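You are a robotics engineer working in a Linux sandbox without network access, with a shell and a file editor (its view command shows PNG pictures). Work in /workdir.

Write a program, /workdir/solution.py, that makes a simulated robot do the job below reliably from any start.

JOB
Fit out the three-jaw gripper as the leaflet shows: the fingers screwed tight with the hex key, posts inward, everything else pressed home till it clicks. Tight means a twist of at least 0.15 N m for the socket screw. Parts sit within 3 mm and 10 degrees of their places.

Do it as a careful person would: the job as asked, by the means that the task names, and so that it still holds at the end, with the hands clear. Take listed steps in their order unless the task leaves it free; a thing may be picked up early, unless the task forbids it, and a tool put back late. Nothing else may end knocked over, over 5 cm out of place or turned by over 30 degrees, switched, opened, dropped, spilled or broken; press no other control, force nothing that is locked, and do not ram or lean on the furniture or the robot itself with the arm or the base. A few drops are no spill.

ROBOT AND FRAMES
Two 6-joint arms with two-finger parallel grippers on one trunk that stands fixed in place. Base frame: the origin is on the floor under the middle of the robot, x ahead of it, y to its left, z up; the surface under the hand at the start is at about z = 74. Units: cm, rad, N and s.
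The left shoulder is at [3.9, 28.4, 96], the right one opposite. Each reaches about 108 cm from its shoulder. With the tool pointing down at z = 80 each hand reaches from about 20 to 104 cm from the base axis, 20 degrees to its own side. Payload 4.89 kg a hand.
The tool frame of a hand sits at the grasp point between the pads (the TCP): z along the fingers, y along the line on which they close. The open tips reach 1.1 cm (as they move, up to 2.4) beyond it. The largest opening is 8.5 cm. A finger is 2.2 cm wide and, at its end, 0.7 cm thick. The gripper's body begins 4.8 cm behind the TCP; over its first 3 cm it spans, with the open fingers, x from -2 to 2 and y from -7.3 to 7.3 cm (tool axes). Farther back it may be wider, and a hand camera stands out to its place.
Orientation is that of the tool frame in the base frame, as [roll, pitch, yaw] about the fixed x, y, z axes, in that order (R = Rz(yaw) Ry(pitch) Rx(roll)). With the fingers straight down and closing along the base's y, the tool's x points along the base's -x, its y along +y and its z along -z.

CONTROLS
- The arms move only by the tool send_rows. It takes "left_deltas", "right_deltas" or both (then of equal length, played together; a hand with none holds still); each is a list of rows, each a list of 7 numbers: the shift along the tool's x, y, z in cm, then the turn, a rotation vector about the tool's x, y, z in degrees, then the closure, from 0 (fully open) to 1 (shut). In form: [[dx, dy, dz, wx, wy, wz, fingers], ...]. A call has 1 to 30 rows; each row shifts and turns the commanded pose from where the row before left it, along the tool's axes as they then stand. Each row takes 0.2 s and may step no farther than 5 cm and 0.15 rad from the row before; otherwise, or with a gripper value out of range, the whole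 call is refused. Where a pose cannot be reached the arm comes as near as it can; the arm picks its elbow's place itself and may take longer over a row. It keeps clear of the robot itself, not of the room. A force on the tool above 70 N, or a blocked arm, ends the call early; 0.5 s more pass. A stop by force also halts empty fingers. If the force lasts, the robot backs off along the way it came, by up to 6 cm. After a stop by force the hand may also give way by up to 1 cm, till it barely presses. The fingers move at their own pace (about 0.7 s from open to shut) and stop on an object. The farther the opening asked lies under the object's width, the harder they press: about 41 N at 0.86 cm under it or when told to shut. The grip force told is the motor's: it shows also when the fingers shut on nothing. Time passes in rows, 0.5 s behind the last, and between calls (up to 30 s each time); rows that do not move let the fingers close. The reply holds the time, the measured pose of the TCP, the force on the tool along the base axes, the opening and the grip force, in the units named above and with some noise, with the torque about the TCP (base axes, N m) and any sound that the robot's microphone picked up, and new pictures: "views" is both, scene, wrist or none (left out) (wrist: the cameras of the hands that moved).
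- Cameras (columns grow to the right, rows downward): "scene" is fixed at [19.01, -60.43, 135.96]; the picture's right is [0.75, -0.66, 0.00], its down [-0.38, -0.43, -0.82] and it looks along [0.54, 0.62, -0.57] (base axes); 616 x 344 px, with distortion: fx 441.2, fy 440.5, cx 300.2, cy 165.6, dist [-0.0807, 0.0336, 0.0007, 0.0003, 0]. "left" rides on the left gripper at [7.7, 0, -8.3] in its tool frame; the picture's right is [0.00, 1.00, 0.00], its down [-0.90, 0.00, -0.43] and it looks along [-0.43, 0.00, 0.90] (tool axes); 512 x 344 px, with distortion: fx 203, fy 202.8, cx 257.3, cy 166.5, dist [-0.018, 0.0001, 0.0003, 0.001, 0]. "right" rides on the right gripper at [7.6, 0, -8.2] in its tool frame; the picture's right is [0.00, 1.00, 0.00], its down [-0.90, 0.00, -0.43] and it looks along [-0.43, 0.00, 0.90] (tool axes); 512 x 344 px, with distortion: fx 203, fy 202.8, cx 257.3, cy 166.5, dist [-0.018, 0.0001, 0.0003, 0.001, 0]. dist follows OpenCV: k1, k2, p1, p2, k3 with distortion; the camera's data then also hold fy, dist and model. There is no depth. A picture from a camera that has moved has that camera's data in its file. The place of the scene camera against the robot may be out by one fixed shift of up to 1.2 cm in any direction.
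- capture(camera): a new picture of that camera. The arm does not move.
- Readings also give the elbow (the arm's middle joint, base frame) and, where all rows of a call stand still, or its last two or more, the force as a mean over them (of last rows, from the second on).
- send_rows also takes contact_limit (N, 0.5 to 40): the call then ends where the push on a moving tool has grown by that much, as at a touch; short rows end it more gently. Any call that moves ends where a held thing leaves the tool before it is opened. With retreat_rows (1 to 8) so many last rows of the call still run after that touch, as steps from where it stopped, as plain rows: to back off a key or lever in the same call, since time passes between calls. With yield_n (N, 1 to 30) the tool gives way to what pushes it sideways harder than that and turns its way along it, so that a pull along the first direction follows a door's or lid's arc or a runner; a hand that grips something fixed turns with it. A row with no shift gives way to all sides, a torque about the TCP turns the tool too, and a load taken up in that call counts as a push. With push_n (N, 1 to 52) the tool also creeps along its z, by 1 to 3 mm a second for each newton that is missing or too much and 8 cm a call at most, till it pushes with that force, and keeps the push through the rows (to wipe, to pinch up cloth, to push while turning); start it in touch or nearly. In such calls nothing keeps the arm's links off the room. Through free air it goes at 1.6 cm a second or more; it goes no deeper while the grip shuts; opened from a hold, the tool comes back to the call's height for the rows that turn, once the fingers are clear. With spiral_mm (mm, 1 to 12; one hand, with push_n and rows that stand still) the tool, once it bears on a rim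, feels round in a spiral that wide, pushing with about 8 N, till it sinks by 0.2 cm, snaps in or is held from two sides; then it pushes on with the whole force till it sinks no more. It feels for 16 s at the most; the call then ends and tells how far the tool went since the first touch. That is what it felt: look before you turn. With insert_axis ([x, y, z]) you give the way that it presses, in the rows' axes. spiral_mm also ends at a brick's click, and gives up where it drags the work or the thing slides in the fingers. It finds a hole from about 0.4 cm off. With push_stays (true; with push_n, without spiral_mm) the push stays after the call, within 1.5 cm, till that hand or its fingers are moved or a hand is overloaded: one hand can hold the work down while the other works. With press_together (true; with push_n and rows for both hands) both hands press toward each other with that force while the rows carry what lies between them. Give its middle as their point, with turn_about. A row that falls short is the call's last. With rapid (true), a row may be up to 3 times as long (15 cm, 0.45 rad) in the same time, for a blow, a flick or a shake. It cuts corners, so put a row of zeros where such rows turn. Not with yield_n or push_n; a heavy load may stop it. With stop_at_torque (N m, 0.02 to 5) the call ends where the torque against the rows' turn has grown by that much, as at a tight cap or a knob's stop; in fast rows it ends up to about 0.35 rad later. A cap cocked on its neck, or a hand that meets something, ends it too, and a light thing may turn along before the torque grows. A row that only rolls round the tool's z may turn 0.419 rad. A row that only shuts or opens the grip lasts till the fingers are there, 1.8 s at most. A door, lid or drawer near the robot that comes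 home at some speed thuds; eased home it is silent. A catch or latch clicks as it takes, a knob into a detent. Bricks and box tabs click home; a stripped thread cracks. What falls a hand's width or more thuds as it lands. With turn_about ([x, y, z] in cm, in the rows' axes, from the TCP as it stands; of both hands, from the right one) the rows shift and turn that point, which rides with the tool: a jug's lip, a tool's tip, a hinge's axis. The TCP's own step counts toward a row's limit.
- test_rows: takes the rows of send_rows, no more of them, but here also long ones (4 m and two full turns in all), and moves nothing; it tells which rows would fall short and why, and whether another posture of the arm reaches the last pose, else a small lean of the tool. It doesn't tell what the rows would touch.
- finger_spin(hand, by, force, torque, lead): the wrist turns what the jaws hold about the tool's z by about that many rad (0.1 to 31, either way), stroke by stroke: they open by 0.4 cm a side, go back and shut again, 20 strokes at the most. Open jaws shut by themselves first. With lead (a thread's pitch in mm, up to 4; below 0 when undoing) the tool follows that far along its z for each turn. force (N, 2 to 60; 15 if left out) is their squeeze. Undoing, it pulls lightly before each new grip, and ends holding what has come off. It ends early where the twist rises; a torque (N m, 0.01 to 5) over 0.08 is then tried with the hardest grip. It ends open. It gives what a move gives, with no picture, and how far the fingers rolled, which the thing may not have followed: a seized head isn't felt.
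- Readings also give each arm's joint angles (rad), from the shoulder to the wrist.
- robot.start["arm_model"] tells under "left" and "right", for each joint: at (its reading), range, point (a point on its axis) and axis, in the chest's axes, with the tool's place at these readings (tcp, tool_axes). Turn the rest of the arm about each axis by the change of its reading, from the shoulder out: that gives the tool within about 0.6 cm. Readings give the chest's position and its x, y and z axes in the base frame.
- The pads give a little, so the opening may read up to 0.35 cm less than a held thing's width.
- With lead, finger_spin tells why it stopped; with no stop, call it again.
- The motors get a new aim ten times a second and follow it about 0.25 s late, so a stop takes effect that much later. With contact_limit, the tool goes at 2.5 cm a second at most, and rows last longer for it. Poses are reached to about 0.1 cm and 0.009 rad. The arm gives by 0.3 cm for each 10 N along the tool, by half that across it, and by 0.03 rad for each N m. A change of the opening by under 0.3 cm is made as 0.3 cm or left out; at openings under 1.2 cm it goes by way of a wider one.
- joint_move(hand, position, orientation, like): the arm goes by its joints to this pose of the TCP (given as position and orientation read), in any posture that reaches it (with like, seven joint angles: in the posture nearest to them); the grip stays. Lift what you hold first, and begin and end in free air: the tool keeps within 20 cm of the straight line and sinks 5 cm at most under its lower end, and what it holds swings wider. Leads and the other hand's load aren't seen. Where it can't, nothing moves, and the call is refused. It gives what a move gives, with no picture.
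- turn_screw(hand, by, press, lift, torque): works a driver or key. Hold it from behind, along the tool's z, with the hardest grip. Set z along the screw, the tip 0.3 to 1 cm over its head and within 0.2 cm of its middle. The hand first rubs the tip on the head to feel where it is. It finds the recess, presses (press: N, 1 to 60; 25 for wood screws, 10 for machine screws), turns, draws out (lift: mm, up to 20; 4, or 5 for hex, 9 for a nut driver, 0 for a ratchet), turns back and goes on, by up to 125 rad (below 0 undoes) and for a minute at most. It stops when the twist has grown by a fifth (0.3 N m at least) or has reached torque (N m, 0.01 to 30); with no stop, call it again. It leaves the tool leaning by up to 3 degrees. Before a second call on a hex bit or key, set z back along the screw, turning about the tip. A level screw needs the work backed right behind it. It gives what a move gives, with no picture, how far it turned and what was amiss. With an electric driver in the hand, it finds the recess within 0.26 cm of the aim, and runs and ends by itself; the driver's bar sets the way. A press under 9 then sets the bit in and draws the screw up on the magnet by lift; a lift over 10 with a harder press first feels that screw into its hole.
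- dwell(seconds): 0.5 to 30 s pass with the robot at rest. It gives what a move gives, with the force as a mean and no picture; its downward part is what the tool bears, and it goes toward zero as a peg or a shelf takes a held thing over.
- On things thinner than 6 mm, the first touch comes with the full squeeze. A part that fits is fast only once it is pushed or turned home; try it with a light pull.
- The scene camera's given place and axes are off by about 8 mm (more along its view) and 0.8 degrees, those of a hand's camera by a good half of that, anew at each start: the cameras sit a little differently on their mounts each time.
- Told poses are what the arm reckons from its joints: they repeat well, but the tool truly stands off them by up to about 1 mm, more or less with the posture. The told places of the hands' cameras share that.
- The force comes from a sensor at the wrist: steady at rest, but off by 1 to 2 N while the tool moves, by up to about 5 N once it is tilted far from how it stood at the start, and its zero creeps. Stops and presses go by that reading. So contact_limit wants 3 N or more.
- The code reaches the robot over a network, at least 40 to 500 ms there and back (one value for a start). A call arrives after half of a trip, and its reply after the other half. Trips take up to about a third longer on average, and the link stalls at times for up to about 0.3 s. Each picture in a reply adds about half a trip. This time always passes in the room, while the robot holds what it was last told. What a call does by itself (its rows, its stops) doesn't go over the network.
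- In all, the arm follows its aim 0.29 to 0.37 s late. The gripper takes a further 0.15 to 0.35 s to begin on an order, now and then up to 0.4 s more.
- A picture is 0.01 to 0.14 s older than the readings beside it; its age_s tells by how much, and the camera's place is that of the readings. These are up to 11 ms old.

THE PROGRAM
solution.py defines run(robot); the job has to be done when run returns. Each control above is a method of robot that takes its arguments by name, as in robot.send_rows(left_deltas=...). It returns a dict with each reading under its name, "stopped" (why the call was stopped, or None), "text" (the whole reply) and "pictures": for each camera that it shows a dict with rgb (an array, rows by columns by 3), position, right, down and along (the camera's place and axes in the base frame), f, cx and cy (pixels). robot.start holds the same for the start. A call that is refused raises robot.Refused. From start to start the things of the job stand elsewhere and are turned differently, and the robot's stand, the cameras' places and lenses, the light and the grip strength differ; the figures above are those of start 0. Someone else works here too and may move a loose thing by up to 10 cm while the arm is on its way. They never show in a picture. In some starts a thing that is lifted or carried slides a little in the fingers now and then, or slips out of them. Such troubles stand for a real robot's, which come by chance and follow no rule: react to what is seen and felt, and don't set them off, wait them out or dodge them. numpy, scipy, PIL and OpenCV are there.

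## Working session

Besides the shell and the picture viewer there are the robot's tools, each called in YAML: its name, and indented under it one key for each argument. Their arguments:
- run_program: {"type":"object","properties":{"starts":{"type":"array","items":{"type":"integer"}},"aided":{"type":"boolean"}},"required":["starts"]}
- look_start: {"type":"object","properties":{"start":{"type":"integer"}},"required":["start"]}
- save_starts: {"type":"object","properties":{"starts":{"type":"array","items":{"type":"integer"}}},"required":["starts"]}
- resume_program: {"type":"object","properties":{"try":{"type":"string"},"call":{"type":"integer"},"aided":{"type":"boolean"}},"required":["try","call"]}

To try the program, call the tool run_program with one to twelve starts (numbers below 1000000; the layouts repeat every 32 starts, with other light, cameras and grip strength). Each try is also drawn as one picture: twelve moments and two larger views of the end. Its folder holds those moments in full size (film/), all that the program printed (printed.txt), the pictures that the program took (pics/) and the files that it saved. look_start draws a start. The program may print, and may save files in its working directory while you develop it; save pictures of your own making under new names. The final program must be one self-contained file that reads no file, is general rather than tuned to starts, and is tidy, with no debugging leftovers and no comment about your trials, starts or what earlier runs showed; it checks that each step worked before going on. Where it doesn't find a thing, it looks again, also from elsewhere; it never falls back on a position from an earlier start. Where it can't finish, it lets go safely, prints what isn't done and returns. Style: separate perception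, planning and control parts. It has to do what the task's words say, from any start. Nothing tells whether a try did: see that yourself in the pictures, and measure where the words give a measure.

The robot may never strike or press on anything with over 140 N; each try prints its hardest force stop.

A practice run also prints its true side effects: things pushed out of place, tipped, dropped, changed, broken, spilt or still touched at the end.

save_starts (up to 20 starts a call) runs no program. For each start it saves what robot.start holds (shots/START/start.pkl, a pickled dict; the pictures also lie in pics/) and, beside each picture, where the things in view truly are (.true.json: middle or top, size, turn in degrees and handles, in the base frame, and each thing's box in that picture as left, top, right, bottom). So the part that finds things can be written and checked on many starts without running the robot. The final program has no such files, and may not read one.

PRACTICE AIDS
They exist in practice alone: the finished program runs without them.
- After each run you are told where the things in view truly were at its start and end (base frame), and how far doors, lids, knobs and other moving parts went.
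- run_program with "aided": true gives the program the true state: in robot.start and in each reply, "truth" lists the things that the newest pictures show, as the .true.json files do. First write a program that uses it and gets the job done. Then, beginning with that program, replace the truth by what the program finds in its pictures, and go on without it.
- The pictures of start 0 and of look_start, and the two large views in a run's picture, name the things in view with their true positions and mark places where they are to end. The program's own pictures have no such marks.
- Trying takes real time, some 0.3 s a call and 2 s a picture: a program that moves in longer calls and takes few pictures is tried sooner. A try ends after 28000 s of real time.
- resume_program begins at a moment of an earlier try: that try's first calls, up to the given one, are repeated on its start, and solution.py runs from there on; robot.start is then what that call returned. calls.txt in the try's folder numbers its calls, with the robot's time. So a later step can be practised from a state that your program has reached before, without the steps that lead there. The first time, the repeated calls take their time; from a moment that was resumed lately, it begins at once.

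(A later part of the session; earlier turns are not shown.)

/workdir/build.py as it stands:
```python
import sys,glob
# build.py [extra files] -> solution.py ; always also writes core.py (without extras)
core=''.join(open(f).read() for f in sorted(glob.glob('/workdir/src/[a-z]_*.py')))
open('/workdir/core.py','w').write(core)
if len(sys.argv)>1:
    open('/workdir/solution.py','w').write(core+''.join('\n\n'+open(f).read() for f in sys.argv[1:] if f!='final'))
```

run_program:
  starts: [1,3,5,13]
  aided: true

```text
start 1: the program crashed; ended at 4 s after 1 calls; force stops 0; side effects: none; picture: runs/018_start1/film.png
truly, at the start (base frame, cm): gripper finger middle [63.8, -19.3, 76.3], turned -88.0 degrees; gripper finger middle [41.1, -13.4, 76.3], turned 75.0 degrees; gripper finger middle [49.4, -18.2, 76.3], turned -36.0 degrees; brass pusher middle [65.1, 35.0, 75.2], turned 171.0 degrees; blue air coupling middle [58.0, 7.9, 74.8], turned -128.0 degrees; red air coupling middle [45.7, 22.9, 74.8], turned -22.0 degrees; dowel pin middle [68.2, 9.3, 74.5], turned -159.0 degrees; dowel pin middle [72.3, -12.2, 74.5], turned 40.0 degrees; dowel pin middle [51.3, 8.8, 74.5], turned 153.0 degrees; socket screw middle [42.1, -4.7, 74.5], turned 126.0 degrees; socket screw middle [71.1, 22.2, 74.5], turned 141.0 degrees; socket screw middle [50.2, 30.6, 74.5], turned 110.0 degrees; orange finger pad middle [63.1, 8.9, 74.9], turned 130.0 degrees; orange finger pad middle [51.1, -27.3, 74.9], turned 112.0 degrees; orange finger pad middle [71.6, -28.8, 74.9], turned 113.0 degrees; tee-handle hex key middle [55.0, -37.5, 79.5], turned 35.0 degrees
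truly, at the end (base frame, cm): gripper finger middle [63.8, -19.3, 76.3], turned -88.0 degrees; gripper finger middle [41.1, -13.4, 76.3], turned 75.0 degrees; gripper finger middle [49.4, -18.2, 76.3], turned -36.0 degrees; brass pusher middle [65.1, 35.0, 75.2], turned 171.0 degrees; blue air coupling middle [58.0, 7.9, 74.8], turned -128.0 degrees; red air coupling middle [45.7, 22.9, 74.8], turned -22.0 degrees; dowel pin middle [68.2, 9.3, 74.5], turned -159.0 degrees; dowel pin middle [72.3, -12.2, 74.5], turned 40.0 degrees; dowel pin middle [51.3, 8.8, 74.5], turned 153.0 degrees; socket screw middle [42.1, -4.7, 74.5], turned 126.0 degrees; socket screw middle [71.1, 22.2, 74.5], turned 141.0 degrees; socket screw middle [50.2, 30.6, 74.5], turned 110.0 degrees; orange finger pad middle [63.1, 8.9, 74.9], turned 130.0 degrees; orange finger pad middle [51.1, -27.3, 74.9], turned 112.0 degrees; orange finger pad middle [71.6, -28.8, 74.9], turned 113.0 degrees; tee-handle hex key middle [55.0, -37.5, 79.5], turned 35.0 degrees
e "solution.py", line 1261, in get_bearings
    overview = self.survey(fixture.p)
  File "solution.py", line 1244, in survey
    views += self.hands.look({hand: self.hands.way_to(hand, Pose(
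             ~~~~~~~~~~~~~~~^^^^^^^^^^^^^^^^^^^^^^^^^^^^^^^^^^^^^
        [max(hub[0] + x, 36), np.clip(hub[1] + side * y, -42, 40), 95], tool(side * yaw, pitch)))
        ^^^^^^^^^^^^^^^^^^^^^^^^^^^^^^^^^^^^^^^^^^^^^^^^^^^^^^^^^^^^^^^^^^^^^^^^^^^^^^^^^^^^^^^^^
        for hand, side in SIDE.items()})
        ^^^^^^^^^^^^^^^^^^^^^^^^^^^^^^^^
  File "solution.py", line 1216, in look
    stopped = self.move({hand: [*path, path[-1], path[-1]] for hand, path in paths.items()}, views="wrist")
  File "solution.py", line 1154, in move
    stopped = self.send(rows, **options)
  File "solution.py", line 1146, in send
    self.reply = self.robot.send_rows(**piece, **options, views=views if first + 30 >= count else "none")
                 ~~~~~~~~~~~~~~~~~~~~^^^^^^^^^^^^^^^^^^^^^^^^^^^^^^^^^^^^^^^^^^^^^^^^^^^^^^^^^^^^^^^^^^^^
  File "solution.py", line 1539, in call
    log(t, ('\n      >> ' + ' / '.join(extra)) if extra else '')
    ~~~^^^^^^^^^^^^^^^^^^^^^^^^^^^^^^^^^^^^^^^^^^^^^^^^^^^^^^^^^
  File "solution.py", line 1518, in log
    def log(*a): print(*a, file=LOG, flush=True)
                 ~~~~~^^^^^^^^^^^^^^^^^^^^^^^^^^
TypeError: print() got an unexpected keyword argument 'file'

During handling of the above exception, another exception occurred:

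Traceback (most recent call last):
  File "solution.py", line 1594, in run
    log(traceback.format_exc())
    ~~~^^^^^^^^^^^^^^^^^^^^^^^^
  File "solution.py", line 1518, in log
    def log(*a): print(*a, file=LOG, flush=True)
                 ~~~~~^^^^^^^^^^^^^^^^^^^^^^^^^^
TypeError: print() got an unexpected keyword argument 'file'

During handling of the above exception, another exception occurred:

Traceback (most recent call last):
  File "solution.py", line 1595, in run
    finally: log('real', time.time() - t0, 'cpu', time.process_time())
             ~~~^^^^^^^^^^^^^^^^^^^^^^^^^^^^^^^^^^^^^^^^^^^^^^^^^^^^^^
  File "solution.py", line 1518, in log
    def log(*a): print(*a, file=LOG, flush=True)
                 ~~~~~^^^^^^^^^^^^^^^^^^^^^^^^^^
TypeError: print() got an unexpected keyword argument 'file'

start 3: the program crashed; ended at 3 s after 1 calls; force stops 0; side effects: none; picture: runs/018_start3/film.png
truly, at the start (base frame, cm): gripper finger middle [65.9, -11.6, 76.3], turned -114.0 degrees; gripper finger middle [41.8, 2.2, 76.3], turned 41.0 degrees; gripper finger middle [51.8, -10.2, 76.3], turned -29.0 degrees; brass pusher middle [51.2, -19.1, 75.2], turned 131.0 degrees; blue air coupling middle [68.0, 35.5, 74.8], turned 173.0 degrees; red air coupling middle [56.4, 34.5, 74.8], turned 26.0 degrees; dowel pin middle [34.9, 6.8, 74.5], turned -88.0 degrees; dowel pin middle [67.1, 27.5, 74.5], turned -50.0 degrees; dowel pin middle [63.0, 37.2, 74.5], turned -160.0 degrees; socket screw middle [36.8, 20.5, 74.5], turned 94.0 degrees; socket screw middle [43.2, 15.5, 74.5], turned 137.0 degrees; socket screw middle [40.2, 24.9, 74.5], turned -5.0 degrees; orange finger pad middle [68.3, 8.7, 74.9], turned -150.0 degrees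; orange finger pad middle [37.7, 11.6, 74.9], turned 9.0 degrees; orange finger pad middle [40.3, -15.2, 74.9], turned 26.0 degrees; screw holder middle [59.0, 23.5, 74.8], turned -90.0 degrees
truly, at the end (base frame, cm): gripper finger middle [65.9, -11.6, 76.3], turned -114.0 degrees; gripper finger middle [41.8, 2.2, 76.3], turned 41.0 degrees; gripper finger middle [51.8, -10.2, 76.3], turned -29.0 degrees; brass pusher middle [51.2, -19.1, 75.2], turned 131.0 degrees; blue air coupling middle [68.0, 35.5, 74.8], turned 173.0 degrees; red air coupling middle [56.4, 34.5, 74.8], turned 26.0 degrees; dowel pin middle [34.9, 6.8, 74.5], turned -88.0 degrees; dowel pin middle [67.1, 27.5, 74.5], turned -50.0 degrees; dowel pin middle [63.0, 37.2, 74.5], turned -160.0 degrees; socket screw middle [36.8, 20.5, 74.5], turned 94.0 degrees; socket screw middle [43.2, 15.5, 74.5], turned 137.0 degrees; socket screw middle [40.2, 24.9, 74.5], turned -5.0 degrees; orange finger pad middle [37.7, 11.6, 74.9], turned 9.0 degrees; orange finger pad middle [40.3, -15.2, 74.9], turned 26.0 degrees; tee-handle hex key middle [54.2, -37.5, 79.5], turned 34.0 degrees; key holder middle [54.2, -37.5, 76.2], turned -56.0 degrees
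e "solution.py", line 1261, in get_bearings
    overview = self.survey(fixture.p)
  File "solution.py", line 1244, in survey
    views += self.hands.look({hand: self.hands.way_to(hand, Pose(
             ~~~~~~~~~~~~~~~^^^^^^^^^^^^^^^^^^^^^^^^^^^^^^^^^^^^^
        [max(hub[0] + x, 36), np.clip(hub[1] + side * y, -42, 40), 95], tool(side * yaw, pitch)))
        ^^^^^^^^^^^^^^^^^^^^^^^^^^^^^^^^^^^^^^^^^^^^^^^^^^^^^^^^^^^^^^^^^^^^^^^^^^^^^^^^^^^^^^^^^
        for hand, side in SIDE.items()})
        ^^^^^^^^^^^^^^^^^^^^^^^^^^^^^^^^
  File "solution.py", line 1216, in look
    stopped = self.move({hand: [*path, path[-1], path[-1]] for hand, path in paths.items()}, views="wrist")
  File "solution.py", line 1154, in move
    stopped = self.send(rows, **options)
  File "solution.py", line 1146, in send
    self.reply = self.robot.send_rows(**piece, **options, views=views if first + 30 >= count else "none")
                 ~~~~~~~~~~~~~~~~~~~~^^^^^^^^^^^^^^^^^^^^^^^^^^^^^^^^^^^^^^^^^^^^^^^^^^^^^^^^^^^^^^^^^^^^
  File "solution.py", line 1539, in call
    log(t, ('\n      >> ' + ' / '.join(extra)) if extra else '')
    ~~~^^^^^^^^^^^^^^^^^^^^^^^^^^^^^^^^^^^^^^^^^^^^^^^^^^^^^^^^^
  File "solution.py", line 1518, in log
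    def log(*a): print(*a, file=LOG, flush=True)
                 ~~~~~^^^^^^^^^^^^^^^^^^^^^^^^^^
TypeError: print() got an unexpected keyword argument 'file'

During handling of the above exception, another exception occurred:

Traceback (most recent call last):
  File "solution.py", line 1594, in run
    log(traceback.format_exc())
    ~~~^^^^^^^^^^^^^^^^^^^^^^^^
  File "solution.py", line 1518, in log
    def log(*a): print(*a, file=LOG, flush=True)
                 ~~~~~^^^^^^^^^^^^^^^^^^^^^^^^^^
TypeError: print() got an unexpected keyword argument 'file'

During handling of the above exception, another exception occurred:

Traceback (most recent call last):
  File "solution.py", line 1595, in run
    finally: log('real', time.time() - t0, 'cpu', time.process_time())
             ~~~^^^^^^^^^^^^^^^^^^^^^^^^^^^^^^^^^^^^^^^^^^^^^^^^^^^^^^
  File "solution.py", line 1518, in log
    def log(*a): print(*a, file=LOG, flush=True)
                 ~~~~~^^^^^^^^^^^^^^^^^^^^^^^^^^
TypeError: print() got an unexpected keyword argument 'file'

start 5: the program crashed; ended at 3 s after 1 calls; force stops 0; side effects: none; picture: runs/018_start5/film.png
truly, at the start (base frame, cm): gripper finger middle [63.0, -32.2, 76.3], turned 31.0 degrees; gripper finger middle [49.6, -16.6, 76.3], turned 167.0 degrees; gripper finger middle [62.3, -8.2, 76.3], turned 104.0 degrees; brass pusher middle [44.6, 11.4, 75.2], turned -68.0 degrees; blue air coupling middle [55.5, 22.4, 74.8], turned 37.0 degrees; red air coupling middle [80.2, 37.7, 74.8], turned -65.0 degrees; dowel pin middle [70.9, 26.8, 74.5], turned 51.0 degrees; dowel pin middle [71.9, -10.0, 74.5], turned -173.0 degrees; dowel pin middle [40.6, 35.6, 74.5], turned 94.0 degrees; socket screw middle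 [77.2, 31.1, 74.5], turned -126.0 degrees; socket screw middle [47.1, -6.5, 74.5], turned 157.0 degrees; socket screw middle [44.6, 4.7, 74.5], turned -93.0 degrees; orange finger pad middle [57.2, -8.8, 74.9], turned 139.0 degrees; orange finger pad middle [52.4, -9.9, 74.9], turned 14.0 degrees; orange finger pad middle [70.3, -6.2, 74.9], turned -125.0 degrees; tee-handle hex key middle [50.9, -29.9, 79.5], turned 28.0 degrees
truly, at the end (base frame, cm): gripper finger middle [63.0, -32.2, 76.3], turned 31.0 degrees; gripper finger middle [49.6, -16.6, 76.3], turned 167.0 degrees; gripper finger middle [62.3, -8.2, 76.3], turned 104.0 degrees; brass pusher middle [44.6, 11.4, 75.2], turned -68.0 degrees; blue air coupling middle [55.5, 22.4, 74.8], turned 37.0 degrees; red air coupling middle [80.2, 37.7, 74.8], turned -65.0 degrees; dowel pin middle [70.9, 26.8, 74.5], turned 51.0 degrees; dowel pin middle [71.9, -10.0, 74.5], turned -173.0 degrees; dowel pin middle [40.6, 35.6, 74.5], turned 94.0 degrees; socket screw middle [77.2, 31.1, 74.5], turned -126.0 degrees; socket screw middle [47.1, -6.5, 74.5], turned 157.0 degrees; socket screw middle [44.6, 4.7, 74.5], turned -93.0 degrees; orange finger pad middle [57.2, -8.8, 74.9], turned 139.0 degrees; orange finger pad middle [52.4, -9.9, 74.9], turned 14.0 degrees; orange finger pad middle [70.3, -6.2, 74.9], turned -125.0 degrees; tee-handle hex key middle [50.9, -29.9, 79.5], turned 28.0 degrees
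e "solution.py", line 1261, in get_bearings
    overview = self.survey(fixture.p)
  File "solution.py", line 1244, in survey
    views += self.hands.look({hand: self.hands.way_to(hand, Pose(
             ~~~~~~~~~~~~~~~^^^^^^^^^^^^^^^^^^^^^^^^^^^^^^^^^^^^^
        [max(hub[0] + x, 36), np.clip(hub[1] + side * y, -42, 40), 95], tool(side * yaw, pitch)))
        ^^^^^^^^^^^^^^^^^^^^^^^^^^^^^^^^^^^^^^^^^^^^^^^^^^^^^^^^^^^^^^^^^^^^^^^^^^^^^^^^^^^^^^^^^
        for hand, side in SIDE.items()})
        ^^^^^^^^^^^^^^^^^^^^^^^^^^^^^^^^
  File "solution.py", line 1216, in look
    stopped = self.move({hand: [*path, path[-1], path[-1]] for hand, path in paths.items()}, views="wrist")
  File "solution.py", line 1154, in move
    stopped = self.send(rows, **options)
  File "solution.py", line 1146, in send
    self.reply = self.robot.send_rows(**piece, **options, views=views if first + 30 >= count else "none")
                 ~~~~~~~~~~~~~~~~~~~~^^^^^^^^^^^^^^^^^^^^^^^^^^^^^^^^^^^^^^^^^^^^^^^^^^^^^^^^^^^^^^^^^^^^
  File "solution.py", line 1539, in call
    log(t, ('\n      >> ' + ' / '.join(extra)) if extra else '')
    ~~~^^^^^^^^^^^^^^^^^^^^^^^^^^^^^^^^^^^^^^^^^^^^^^^^^^^^^^^^^
  File "solution.py", line 1518, in log
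    def log(*a): print(*a, file=LOG, flush=True)
                 ~~~~~^^^^^^^^^^^^^^^^^^^^^^^^^^
TypeError: print() got an unexpected keyword argument 'file'

During handling of the above exception, another exception occurred:

Traceback (most recent call last):
  File "solution.py", line 1594, in run
    log(traceback.format_exc())
    ~~~^^^^^^^^^^^^^^^^^^^^^^^^
  File "solution.py", line 1518, in log
    def log(*a): print(*a, file=LOG, flush=True)
                 ~~~~~^^^^^^^^^^^^^^^^^^^^^^^^^^
TypeError: print() got an unexpected keyword argument 'file'

During handling of the above exception, another exception occurred:

Traceback (most recent call last):
  File "solution.py", line 1595, in run
    finally: log('real', time.time() - t0, 'cpu', time.process_time())
             ~~~^^^^^^^^^^^^^^^^^^^^^^^^^^^^^^^^^^^^^^^^^^^^^^^^^^^^^^
  File "solution.py", line 1518, in log
    def log(*a): print(*a, file=LOG, flush=True)
                 ~~~~~^^^^^^^^^^^^^^^^^^^^^^^^^^
TypeError: print() got an unexpected keyword argument 'file'

start 13: the program crashed; ended at 4 s after 1 calls; force stops 0; side effects: none; picture: runs/018_start13/film.png
truly, at the start (base frame, cm): gripper finger middle [48.4, -19.5, 76.3], turned -69.0 degrees; gripper finger middle [29.5, -20.2, 76.3], turned -180.0 degrees; gripper finger middle [40.8, -16.6, 76.3], turned -121.0 degrees; brass pusher middle [51.3, 32.2, 75.2], turned 54.0 degrees; blue air coupling middle [39.2, 37.5, 74.8], turned 31.0 degrees; red air coupling middle [45.9, 7.5, 74.8], turned 2.0 degrees; dowel pin middle [27.9, -6.7, 74.5], turned 143.0 degrees; dowel pin middle [61.8, 28.7, 74.5], turned -172.0 degrees; dowel pin middle [56.5, 22.4, 74.5], turned -135.0 degrees; socket screw middle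 [29.1, -1.7, 74.5], turned 106.0 degrees; socket screw middle [33.8, 3.7, 74.5], turned 81.0 degrees; socket screw middle [54.9, -16.2, 74.5], turned 111.0 degrees; orange finger pad middle [33.7, -2.7, 74.9], turned 173.0 degrees; orange finger pad middle [50.1, -40.5, 74.9], turned -6.0 degrees; orange finger pad middle [31.7, -14.7, 74.9], turned 155.0 degrees; gripper leaflet middle [73.1, -4.1, 87.3], turned -81.0 degrees
truly, at the end (base frame, cm): gripper finger middle [48.4, -19.5, 76.3], turned -69.0 degrees; gripper finger middle [29.5, -20.2, 76.3], turned -180.0 degrees; gripper finger middle [40.8, -16.6, 76.3], turned -121.0 degrees; brass pusher middle [51.3, 32.2, 75.2], turned 54.0 degrees; blue air coupling middle [39.2, 37.5, 74.8], turned 31.0 degrees; red air coupling middle [45.9, 7.5, 74.8], turned 2.0 degrees; dowel pin middle [27.9, -6.7, 74.5], turned 143.0 degrees; dowel pin middle [61.8, 28.7, 74.5], turned -172.0 degrees; dowel pin middle [56.5, 22.4, 74.5], turned -135.0 degrees; socket screw middle [29.1, -1.7, 74.5], turned 106.0 degrees; socket screw middle [33.8, 3.7, 74.5], turned 81.0 degrees; socket screw middle [54.9, -16.2, 74.5], turned 111.0 degrees; orange finger pad middle [33.7, -2.7, 74.9], turned 173.0 degrees; orange finger pad middle [50.1, -40.5, 74.9], turned -6.0 degrees; orange finger pad middle [31.7, -14.7, 74.9], turned 155.0 degrees; tee-handle hex key middle [37.0, -33.9, 79.5], turned -11.0 degrees
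e "solution.py", line 1261, in get_bearings
    overview = self.survey(fixture.p)
  File "solution.py", line 1244, in survey
    views += self.hands.look({hand: self.hands.way_to(hand, Pose(
             ~~~~~~~~~~~~~~~^^^^^^^^^^^^^^^^^^^^^^^^^^^^^^^^^^^^^
        [max(hub[0] + x, 36), np.clip(hub[1] + side * y, -42, 40), 95], tool(side * yaw, pitch)))
        ^^^^^^^^^^^^^^^^^^^^^^^^^^^^^^^^^^^^^^^^^^^^^^^^^^^^^^^^^^^^^^^^^^^^^^^^^^^^^^^^^^^^^^^^^
        for hand, side in SIDE.items()})
        ^^^^^^^^^^^^^^^^^^^^^^^^^^^^^^^^
  File "solution.py", line 1216, in look
    stopped = self.move({hand: [*path, path[-1], path[-1]] for hand, path in paths.items()}, views="wrist")
  File "solution.py", line 1154, in move
    stopped = self.send(rows, **options)
  File "solution.py", line 1146, in send
    self.reply = self.robot.send_rows(**piece, **options, views=views if first + 30 >= count else "none")
                 ~~~~~~~~~~~~~~~~~~~~^^^^^^^^^^^^^^^^^^^^^^^^^^^^^^^^^^^^^^^^^^^^^^^^^^^^^^^^^^^^^^^^^^^^
  File "solution.py", line 1539, in call
    log(t, ('\n      >> ' + ' / '.join(extra)) if extra else '')
    ~~~^^^^^^^^^^^^^^^^^^^^^^^^^^^^^^^^^^^^^^^^^^^^^^^^^^^^^^^^^
  File "solution.py", line 1518, in log
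    def log(*a): print(*a, file=LOG, flush=True)
                 ~~~~~^^^^^^^^^^^^^^^^^^^^^^^^^^
TypeError: print() got an unexpected keyword argument 'file'

During handling of the above exception, another exception occurred:

Traceback (most recent call last):
  File "solution.py", line 1594, in run
    log(traceback.format_exc())
    ~~~^^^^^^^^^^^^^^^^^^^^^^^^
  File "solution.py", line 1518, in log
    def log(*a): print(*a, file=LOG, flush=True)
                 ~~~~~^^^^^^^^^^^^^^^^^^^^^^^^^^
TypeError: print() got an unexpected keyword argument 'file'

During handling of the above exception, another exception occurred:

Traceback (most recent call last):
  File "solution.py", line 1595, in run
    finally: log('real', time.time() - t0, 'cpu', time.process_time())
             ~~~^^^^^^^^^^^^^^^^^^^^^^^^^^^^^^^^^^^^^^^^^^^^^^^^^^^^^^
  File "solution.py", line 1518, in log
    def log(*a): print(*a, file=LOG, flush=True)
                 ~~~~~^^^^^^^^^^^^^^^^^^^^^^^^^^
TypeError: print() got an unexpected keyword argument 'file'
```

```bash
cd /workdir && sed -i "s/^def log(\*a): print(\*a, file=LOG, flush=True)/def log(*a): LOG.write(' '.join(map(str, a)) + '\\\\n'); LOG.flush()/" dev_src/x_rec.py && sed -i '/^_print = print/d' dev_src/x_job.py && head -3 dev_src/x_rec.py && python3 build.py dev_src/x_rec.py dev_src/x_job.py
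```

```text
import pickle, time, traceback
LOG = open('log.txt', 'w')
def log(*a): LOG.write(' '.join(map(str, a)) + '\n'); LOG.flush()
```

run_program:
  starts: [3]
  aided: true

```text
start 3: the program ran to its end; ended at 1054 s after 395 calls; force stops 0; side effects: none; picture: runs/019_start3/film.png
truly, at the start (base frame, cm): gripper finger middle [65.9, -11.6, 76.3], turned -114.0 degrees; gripper finger middle [41.8, 2.2, 76.3], turned 41.0 degrees; gripper finger middle [51.8, -10.2, 76.3], turned -29.0 degrees; brass pusher middle [51.2, -19.1, 75.2], turned 131.0 degrees; blue air coupling middle [68.0, 35.5, 74.8], turned 173.0 degrees; red air coupling middle [56.4, 34.5, 74.8], turned 26.0 degrees; dowel pin middle [34.9, 6.8, 74.5], turned -88.0 degrees; dowel pin middle [67.1, 27.5, 74.5], turned -50.0 degrees; dowel pin middle [63.0, 37.2, 74.5], turned -160.0 degrees; socket screw middle [36.8, 20.5, 74.5], turned 94.0 degrees; socket screw middle [43.2, 15.5, 74.5], turned 137.0 degrees; socket screw middle [40.2, 24.9, 74.5], turned -5.0 degrees; orange finger pad middle [68.3, 8.7, 74.9], turned -150.0 degrees; orange finger pad middle [37.7, 11.6, 74.9], turned 9.0 degrees; orange finger pad middle [40.3, -15.2, 74.9], turned 26.0 degrees; screw holder middle [59.0, 23.5, 74.8], turned -90.0 degrees
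truly, at the end (base frame, cm): gripper finger middle [62.0, 2.0, 83.7], turned 0.0 degrees; gripper finger middle [55.3, 5.8, 83.7], turned 118.0 degrees; gripper finger middle [55.3, -1.8, 83.7], turned -121.0 degrees; brass pusher middle [57.5, 2.0, 81.9], turned -120.0 degrees; blue air coupling middle [49.6, 4.4, 78.6], turned 75.0 degrees; red air coupling middle [49.6, -0.4, 78.6], turned 115.0 degrees; dowel pin middle [55.3, -1.9, 81.4], turned 116.0 degrees; dowel pin middle [55.3, 5.9, 81.4], turned 131.0 degrees; socket screw middle [54.4, -3.3, 82.7], turned 60.0 degrees; socket screw middle [54.5, 7.3, 82.7], turned -92.0 degrees; socket screw middle [63.6, 2.0, 82.7], turned 110.0 degrees; orange finger pad middle [56.0, 4.4, 85.6], turned 176.0 degrees; orange finger pad middle [56.1, -0.5, 85.6], turned 43.0 degrees; tee-handle hex key middle [54.2, -37.5, 79.5], turned 34.0 degrees; key holder middle [54.2, -37.5, 76.2], turned -56.0 degrees; coupling holder middle [48.0, 25.8, 74.6], turned -90.0 degrees
```

```bash
cd /workdir; L=runs/019_start3/log.txt; grep -v "^#\|^      >>" $L | cut -c1-170 | grep -v "sight same=True" ; echo; grep -B1 -A1 "spiral" $L | grep -v "^--" | sed 's/lean.*F\[/F[/; s/the force on the tool changed.*//' | cut -c1-330 | head -40
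```

```text
FRAME {'left': array([57.5 ,  2.03, 74.  ]), 'right': array([57.58,  1.97, 74.  ])} [('key', 0.56), ('blu', 0.34), ('red', 0.5), ('pad', 0.62), ('pad', 0.61), ('pad', 0.5
===== blue coupling
HELD blue coupling (array([ 0.03, -0.04, -0.08]), 45)
PRINT blue coupling proud 0.08 clicks 1
TRUE mounted blue coupling [-7.9  2.4  4.6] err [ 0.01 -0.02 -0.  ] yaw 75.0 tilt 1
===== red coupling
PRINT Trouble: the fingers did not close on the red coupling
===== red coupling
HELD red coupling (array([ 0.1 , -0.04, -0.2 ]), 46)
PRINT red coupling proud 0.06 clicks 1
TRUE mounted red coupling [-7.9 -2.4  4.6] err [ 0.02 -0.02 -0.  ] yaw 115.0 tilt 1
===== pusher
HELD pusher (array([-0.02, -0.06, -0.04]), 45)
PRINT pusher proud -0.07 clicks 1
TRUE mounted pusher [0.  0.  7.9] err [ 0.04  0.   -0.  ] yaw -120.0 tilt 0
===== pin
PIN head agreement 1.0 {'name': 'dowel pin', 'centre': [67.1, 27.5, 74.5], 'size': [1.0, 1.0, 2.7], 'yaw': -50.0, 'tilt': 90, 'foot_top_z': [74.0, 75.0]}
HELD pin (array([-0.01, -0.03, -0.27]), 135)
PRINT pin proud 0.07 clicks 0
TRUE mounted pin [ 4.5 -0.   7.3] err [ 0.04  0.01 -0.  ] yaw 121.0 tilt 180
===== pin
PIN head agreement 1.0 {'name': 'dowel pin', 'centre': [63.0, 37.2, 74.5], 'size': [1.0, 1.0, 2.7], 'yaw': -160.0, 'tilt': 90, 'foot_top_z': [74.0, 75.0]}
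HELD pin (array([-0.05, -0.02,  0.28]), 136)
PRINT pin proud 0.08 clicks 0
TRUE mounted pin [-2.2  3.9  7.3] err [ 0.09 -0.01 -0.  ] yaw 119.0 tilt 180
===== pin
PIN head agreement 1.0 {'name': 'dowel pin', 'centre': [34.9, 6.8, 74.5], 'size': [1.0, 1.0, 2.7], 'yaw': -88.0, 'tilt': 90, 'foot_top_z': [74.0, 75.0]}
HELD pin (array([ 0.01, -0.01, -0.32]), 135)
PRINT pin proud 0.08 clicks 0
TRUE mounted pin [-2.2 -3.9  7.3] err [ 0. -0. -0.] yaw 116.0 tilt 180
===== finger
TRUE mounted finger [ 4.5 -0.   9.7] err [ 0.04  0.01 -0.  ] yaw 0.0 tilt 0
===== finger
TRUE mounted finger [-2.2  3.9  9.7] err [ 0.09 -0.01 -0.  ] yaw 120.0 tilt 0
===== finger
TRUE mounted finger [-2.2 -3.9  9.7] err [ 0.  -0.1 -0. ] yaw -120.0 tilt 0
===== screw
HELD screw (array([ 0.12, -0.05, -0.01]), 43)
TRUE mounted screw [ 6.1 -0.   8.7] err [ 0.04  0.01 -0.  ] yaw 117.0 tilt 0
===== screw
PRINT Trouble: the fingers did not close on the screw
===== screw
HELD screw (array([-0.03, -0.04, -0.15]), 44)
TRUE mounted screw [-3.   5.3  8.7] err [-0.02 -0.02 -0.  ] yaw -92.0 tilt 0
===== screw
PRINT Trouble: the fingers did not close on the screw
===== screw
HELD screw (array([ 0.04, -0.02, -0.19]), 44)
TRUE mounted screw [-3.  -5.3  8.7] err [ 0.11  0.01 -0.  ] yaw 60.0 tilt 0
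===== pad
PRINT pad proud -0.33 clicks 1
TRUE mounted pad [ 2.8 -0.  11.7] err [-0.06  0.01  0.15] yaw 9.0 tilt 0
===== pad
PRINT pad proud -0.33 clicks 1
TRUE mounted pad [-1.4  2.4 11.7] err [0.14 0.02 0.15] yaw 176.0 tilt 0
===== pad
PRINT pad proud -0.2 clicks 1
TRUE mounted pad [-1.4 -2.4 11.7] err [0.05 0.07 0.15] yaw 43.0 tilt 0
real 1209.6155898571014 cpu 35.022411038

      >> stopped in row 8 (right hand): 
#30  t=109.0 {'push_n': 14, 'spiral_mm': 4} | r[4] [49.74, 4.54, 81.8] F[-0.1, -0.6, 1.3] Tz-0.02 g1.61/34.3 
      >> the right tool went since the first touch: [0.1, 0.14, -0.43] / stopped in row 4 (right hand): it sank and bears again, or is held from two sides; the commanded pose is now the measured one
      >> stopped in row 8 (right hand): 
#72  t=229.5 {'push_n': 14, 'spiral_mm': 4} | r[4] [49.69, -0.29, 81.69] F[0.3, -0.3, 1.7] Tz0.01 g1.61/35.1 
      >> the right tool went since the first touch: [0.01, 0.14, -0.41] / stopped in row 4 (right hand): it sank and bears again, or is held from two sides; the commanded pose is now the measured one
      >> stopped in row 8 (right hand): 
#129  t=367.0 {'push_n': 14, 'spiral_mm': 4} | r[4] [62.05, 1.97, 83.9] F[0.2, 0.3, 2.1] Tz-0.02 g0.99/34.7 
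      >> the right tool went since the first touch: [-0.03, -0.09, -1.23] / stopped in row 4 (right hand): it sank and bears again, or is held from two sides; the commanded pose is now the measured one
      >> stopped in row 7 (right hand): 
#164  t=452.2 {'push_n': 14, 'spiral_mm': 4} | r[4] [55.33, 5.88, 84.32] F[0.1, -0.4, 2.7] Tz-0.03 g0.99/35.4 
      >> the right tool went since the first touch: [0.04, 0.01, -1.19] / stopped in row 4 (right hand): it sank and bears again, or is held from two sides; the commanded pose is now the measured one
      >> stopped in row 7 (left hand): 
#229  t=613.9 {'push_n': 8, 'spiral_mm': 4} | l[4] [55.13, 5.98, 83.97] F[0.4, -1.2, 0.5] Tz0.0 g2.0/34.8 
      >> the left tool went since the first touch: [-0.12, 0.08, 0.01] / stopped in row 4 (left hand): it sank and bears again, or is held from two sides; the commanded pose is now the measured one
      >> stopped in row 8 (right hand): 
#251  t=670.9 {'push_n': 8, 'spiral_mm': 4} | r[4] [55.28, -1.97, 83.92] F[0.9, -0.3, 2.7] Tz-0.02 g2.0/35.1 
      >> the right tool went since the first touch: [-0.01, -0.05, -1.1] / stopped in row 4 (right hand): it sank and bears again, or is held from two sides; the commanded pose is now the measured one
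      >> stopped in row 8 (left hand): 
#350  t=958.3 {'push_n': 14, 'spiral_mm': 4} | l[4] [60.54, 1.91, 87.39] F[-5.1, 3.6, 8.3] Tz0.02 g1.76/34.9 
      >> the left tool went since the first touch: [0.17, -0.15, -0.01]
      >> stopped in row 8 (left hand): 
#367  t=995.4 {'push_n': 14, 'spiral_mm': 4} | l[4] [56.07, 4.44, 87.37] F[-0.6, -0.9, 1.8] Tz0.03 g1.8/34.7 
      >> the left tool went since the first touch: [-0.05, 0.0, -1.22] / heard: snap / stopped in row 4 (left hand): it sank and bears again, or is held from two sides; the commanded pose is now the measured one
      >> stopped in row 8 (right hand): 
#385  t=1035.2 {'push_n': 14, 'spiral_mm': 4} | r[4] [56.21, -0.48, 87.3] F[-0.1, -0.8, 2.4] Tz-0.02 g1.76/34.3 
      >> the right tool went since the first touch: [0.01, -0.05, -1.23] / heard: snap / stopped in row 4 (right hand): it sank and bears again, or is held from two sides; the commanded pose is now the measured one
```

```bash
cd /workdir && ls && wc -l src/*.py dev_src/*.py && cat src/a_base.py
```

```text
allp.pkl
build.py
core.py
crop.py
det.pkl
dev.py
dev_src
dump.py
geo.py
hubs.pkl
leaf.pkl
lib0.py
lib1.py
log.txt
mos.py
o1.txt
o2.txt
pics
runs
shots
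solution.py
src
start0
stats.py
t_cal.py
t_close.py
t_close2.py
t_col.py
t_det.py
t_fix.py
t_hard.py
t_key.py
t_map.py
t_mkdet.py
t_ov.py
t_plan.py
t_s.py
t_why.py
tri.py
up.py
v
  239 src/a_base.py
  543 src/b_see.py
  322 src/c_plan.py
  115 src/d_control.py
  294 src/e_job.py
   38 dev_src/x_collect.py
   50 dev_src/x_job.py
   18 dev_src/x_reach.py
   27 dev_src/x_rec.py
 1646 total
"""Fits out the three-jaw gripper as its leaflet shows.

Lengths are in cm, angles in degrees, forces in N. The parts of this file:
geometry and models, perception, planning, control, and the job itself.
"""
import itertools
from dataclasses import dataclass, field
from functools import cache

import cv2
import numpy as np
from scipy import ndimage
from scipy.optimize import least_squares
from scipy.spatial.transform import Rotation

# ======================================================================
# Geometry
# ======================================================================

X, Y, UP = np.eye(3)
DOWN = np.diag([-1.0, 1.0, -1.0])
SIDE = {"left": 1, "right": -1}
OTHER = {"left": "right", "right": "left"}


class Failed(Exception):
    """A step that did not work."""


def vec(*values):
    return np.array(values, float)


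def norm(v):
    return np.linalg.norm(v, axis=-1)


def unit(v):
    return v / (norm(v)[..., None] + 1e-12)


def wrap(angle):
    return (angle + 180) % 360 - 180


def turn(axis, angle=1.0):
    return Rotation.from_rotvec(np.radians(angle) * np.asarray(axis, float)).as_matrix()


def turn_vector(R):
    return np.degrees(Rotation.from_matrix(R).as_rotvec())


def heading(v):
    return float(np.degrees(np.arctan2(v[1], v[0])))


def towards(angle):
    return turn(UP, angle)[:, 0]


def tool(yaw=0.0, pitch=0.0, roll=0.0):
    """Fingers down, the camera looking along yaw; pitch swings the fingers that way."""
    return turn(UP, yaw) @ turn(Y, -pitch) @ turn(X, roll) @ DOWN


class Pose:
    def __init__(self, p=(0, 0, 0), R=None):
        self.p = np.array(p, float)
        self.R = np.eye(3) if R is None else R

    def __matmul__(self, other):
        if isinstance(other, Pose):
            return Pose(self.R @ other.p + self.p, self.R @ other.R)
        return np.asarray(other, float) @ self.R.T + self.p

    def inverse(self):
        return Pose(-self.p @ self.R, self.R.T)

    def local(self, points):
        return (points - self.p) @ self.R

    def shifted(self, shift):
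        return Pose(self.p + shift, self.R)

    def ahead(self, distance):
        return self.shifted(self.R[:, 2] * distance)

    def at_height(self, z):
        return Pose([*self.p[:2], z], self.R)


def is_near(a, b, distance, angle):
    return norm(a.p - b.p) < distance and norm(turn_vector(a.R.T @ b.R)) < angle


def ring(radius, z, count, centre=(0, 0)):
    a = np.arange(count) * 2 * np.pi / count
    return np.c_[centre[0] + radius * np.cos(a), centre[1] + radius * np.sin(a), np.full(count, z)]


class Solid:
    """A box, or a cylinder about its own z."""

    def __init__(self, pose, half, is_round=False):
        self.pose, self.half, self.is_round = pose, np.array(half, float), is_round

    def placed(self, pose):
        return Solid(pose @ self.pose, self.half, self.is_round)

    def distance(self, points):
        q = np.abs(self.pose.local(points))
        if self.is_round:
            d = np.stack([np.hypot(q[..., 0], q[..., 1]), q[..., 2]], -1) - self.half[1:]
        else:
            d = q - self.half
        return norm(np.maximum(d, 0)) + np.minimum(d.max(-1), 0)

    def corners(self):
        if self.is_round:
            return self.pose @ (np.vstack([ring(1, -1, 24), ring(1, 1, 24)]) * self.half)
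        return self.pose @ (np.array(list(itertools.product((-1, 1), repeat=3))) * self.half)

    def skin(self, spacing):
        """Points all over the surface."""
        ticks = [np.linspace(-1, 1, int(np.ceil(2 * h / spacing)) + 1) for h in self.half]
        q = np.stack(np.meshgrid(*ticks), -1).reshape(-1, 3)
        q = q[np.abs(q).max(1) == 1]
        if self.is_round:
            q[:, :2] = unit(q[:, :2]) * np.abs(q[:, :2]).max(1, keepdims=True)
        return self.pose @ (q * self.half)


def box(x0, x1, y0, y1, z0, z1):
    low, high = vec(x0, y0, z0), vec(x1, y1, z1)
    return Solid(Pose((low + high) / 2), np.abs(high - low) / 2)


def rod(radius, z0, z1, x=0.0, y=0.0):
    return Solid(Pose([x, y, (z0 + z1) / 2]), [radius, radius, abs(z1 - z0) / 2], True)


def placed(solids, pose):
    return [s.placed(pose) for s in solids]


def clearance(solids, points):
    return np.min([s.distance(points) for s in solids], axis=0)


# ======================================================================
# Models: the fixture (origin on the table under its hub), the parts and the hand
# ======================================================================

TABLE = 74.0
JAWS = [Pose(R=turn(UP, angle)) for angle in (0, 120, 240)]
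JAW_TOP, PORT_TOP, PLATE_TOP = 7.4, 4.0, 0.8
PIN_RADIUS, SCREW_RADIUS = 4.5, 6.1
OPEN_PORT, SHUT_PORT = vec(-7.93, 2.4, PORT_TOP), vec(-7.93, -2.4, PORT_TOP)

PLATE = box(-10.5, 7.2, -8, 8, 0, PLATE_TOP)
TRAYS = [box(-2.7, 5.7, 15.1, 27.9, 0, 1.6), box(-11.3, -7.7, 19.15, 28.35, 0, 1.3)]
BODY = rod(6.2, 0, 6.0)
PORT_BLOCK = box(-10.2, -6.2, -4.8, 4.8, 0, PORT_TOP)
JAW_BARS = [box(1.8, 7.2, -1.1, 1.1, 6.0, JAW_TOP).placed(jaw) for jaw in JAWS]
TOWER = [BODY, PORT_BLOCK, box(-6.3, -5, -2, 2, 0, 3.5), rod(1.4, 0, JAW_TOP), *JAW_BARS]
NOOK = box(-6.2, -4.4, -4.6, 4.6, 0, 1.2)
BOLTS = [rod(0.6, 0, 1.2, x, y) for x in (-9.3, 6) for y in (-6.9, 6.9)]
FIXTURE = [PLATE, *TRAYS, *TOWER]

TRAY_HOLES = [rod(0.7, 1.5, 1.6, 1.5 + x, 21.5 + y) for x in (-2.2, 2.2) for y in (-4.2, 0, 4.2)] + [
    rod(0.7, 1.2, 1.3, -9.5, 23.75 + y) for y in (-2.76, 2.76)]


@dataclass(eq=False)
class Kind:
    """A part's shape about its middle, with z up as it is mounted."""
    name: str
    pieces: list            # (solid, material); upright steel mirrors the table and has no material
    lies: bool              # whether it comes lying on its side

    @property
    def solids(self):
        return [solid for solid, _ in self.pieces if solid.half[2] > 0]

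    @property
    def half_length(self):
        return max(s.pose.p[2] + s.half[2] for s in self.solids)

    def radius(self, z):
        return np.max([s.half[0] * (np.abs(z - s.pose.p[2]) <= s.half[2] + 1e-6) for s in self.solids], axis=0)


def coupling(colour):
    return Kind(colour + " coupling", [(rod(0.5, -1.8, -0.6), "steel"), (rod(0.8, -0.6, 0.2), "steel"),
                                       (rod(0.8, 0.2, 1.8), colour)], True)


POST, SCREW_HOLE, BAR_TOP = -1.7, 1.6, -1.15
BLUE, RED = coupling("blue"), coupling("red")
PUSHER = Kind("pusher", [(rod(0.8, -1.7, -0.5), "amber"), (rod(1.2, -0.5, 1.7), "amber")], True)
PIN = Kind("pin", [(rod(0.5, -1.35, 1.35), "steel")], True)
SCREW = Kind("screw", [(rod(0.39, -1.45, 0.65), "black"), (rod(0.65, 0.65, 1.45), "black")], True)
PAD = Kind("pad", [(rod(0.9, -0.95, 0.95), "amber")], False)
FINGER = Kind("finger", [(box(-2.6, 2.6, -1, 1, -2.3, BAR_TOP), None),
                         (box(-2.6, 2.6, -1, 1, BAR_TOP, BAR_TOP), "steel"),
                         (rod(0.5, BAR_TOP, BAR_TOP), "black"), (rod(0.42, BAR_TOP, BAR_TOP, SCREW_HOLE), "black"),
                         (rod(0.8, BAR_TOP, 1.1, POST), None), (rod(0.75, 1.1, 1.1, POST), "steel"),
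                         (rod(0.5, 1.1, 2.3, POST), None), (rod(0.45, 2.3, 2.3, POST), "steel")], False)
KEY = Kind("key", [(box(-3.15, 3.15, -0.95, 0.95, 3.4, 5), "yellow")], False)
KEY_SHAFT, KEY_HOLDER = rod(0.35, -5, 3.4), box(-2.8, 2.8, -2.8, 2.8, -5.5, -1)

# Where the parts' middles come to be; a screw's place is where it rests before it is turned.
PLACES = {BLUE: [Pose(OPEN_PORT + 0.6 * UP)], RED: [Pose(SHUT_PORT + 0.6 * UP)], PUSHER: [Pose(7.9 * UP)],
          PIN: [jaw @ Pose([PIN_RADIUS, 0, 7.3]) for jaw in JAWS],
          FINGER: [jaw @ Pose([PIN_RADIUS, 0, 9.7]) for jaw in JAWS],
          SCREW: [jaw @ Pose([SCREW_RADIUS, 0, 8.7]) for jaw in JAWS],
          PAD: [jaw @ Pose([PIN_RADIUS + POST, 0, 11.75]) for jaw in JAWS]}

FULL_GAP = 8.5
CAMERA_MOUNT = Pose([7.65, 0, -8.25], turn(Y, -25.45) @ turn(UP, 90))


def tip_reach(gap):
    """How far the fingertips stand beyond the TCP."""
    return float(np.interp(gap, [0, 2, 3.4, 6, FULL_GAP], [2.4, 2.4, 2.32, 1.88, 1.1]))


def hand_solids(gap):
    """Four finger pieces, then the linkages, the body and the camera, in the tool frame."""
    tip, face = tip_reach(gap), gap / 2
    fingers, links = [], []
    for s in (1, -1):
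        fingers += [box(-1.1, 1.1, s * face, s * (face + 0.75), tip - 3.8, tip),
                    box(-1.1, 1.1, s * (face + 0.6), s * (face + 1.5), tip - 4, tip - 0.7)]
        links += [box(-1.8, 1.8, s * (face + 0.3), s * (face + 3.3), tip - 6.3, tip - 3.8),
                  box(-2, 2, s * 1.5, s * (6.5 + gap / 10), -10, -4.2)]
    return [*fingers, *links, box(-2, 2, -4, 4, -8, -4.8), rod(4.3, -18, -7.8),
            box(4, 11, -2.6, 2.6, -14.5, -7)]
```

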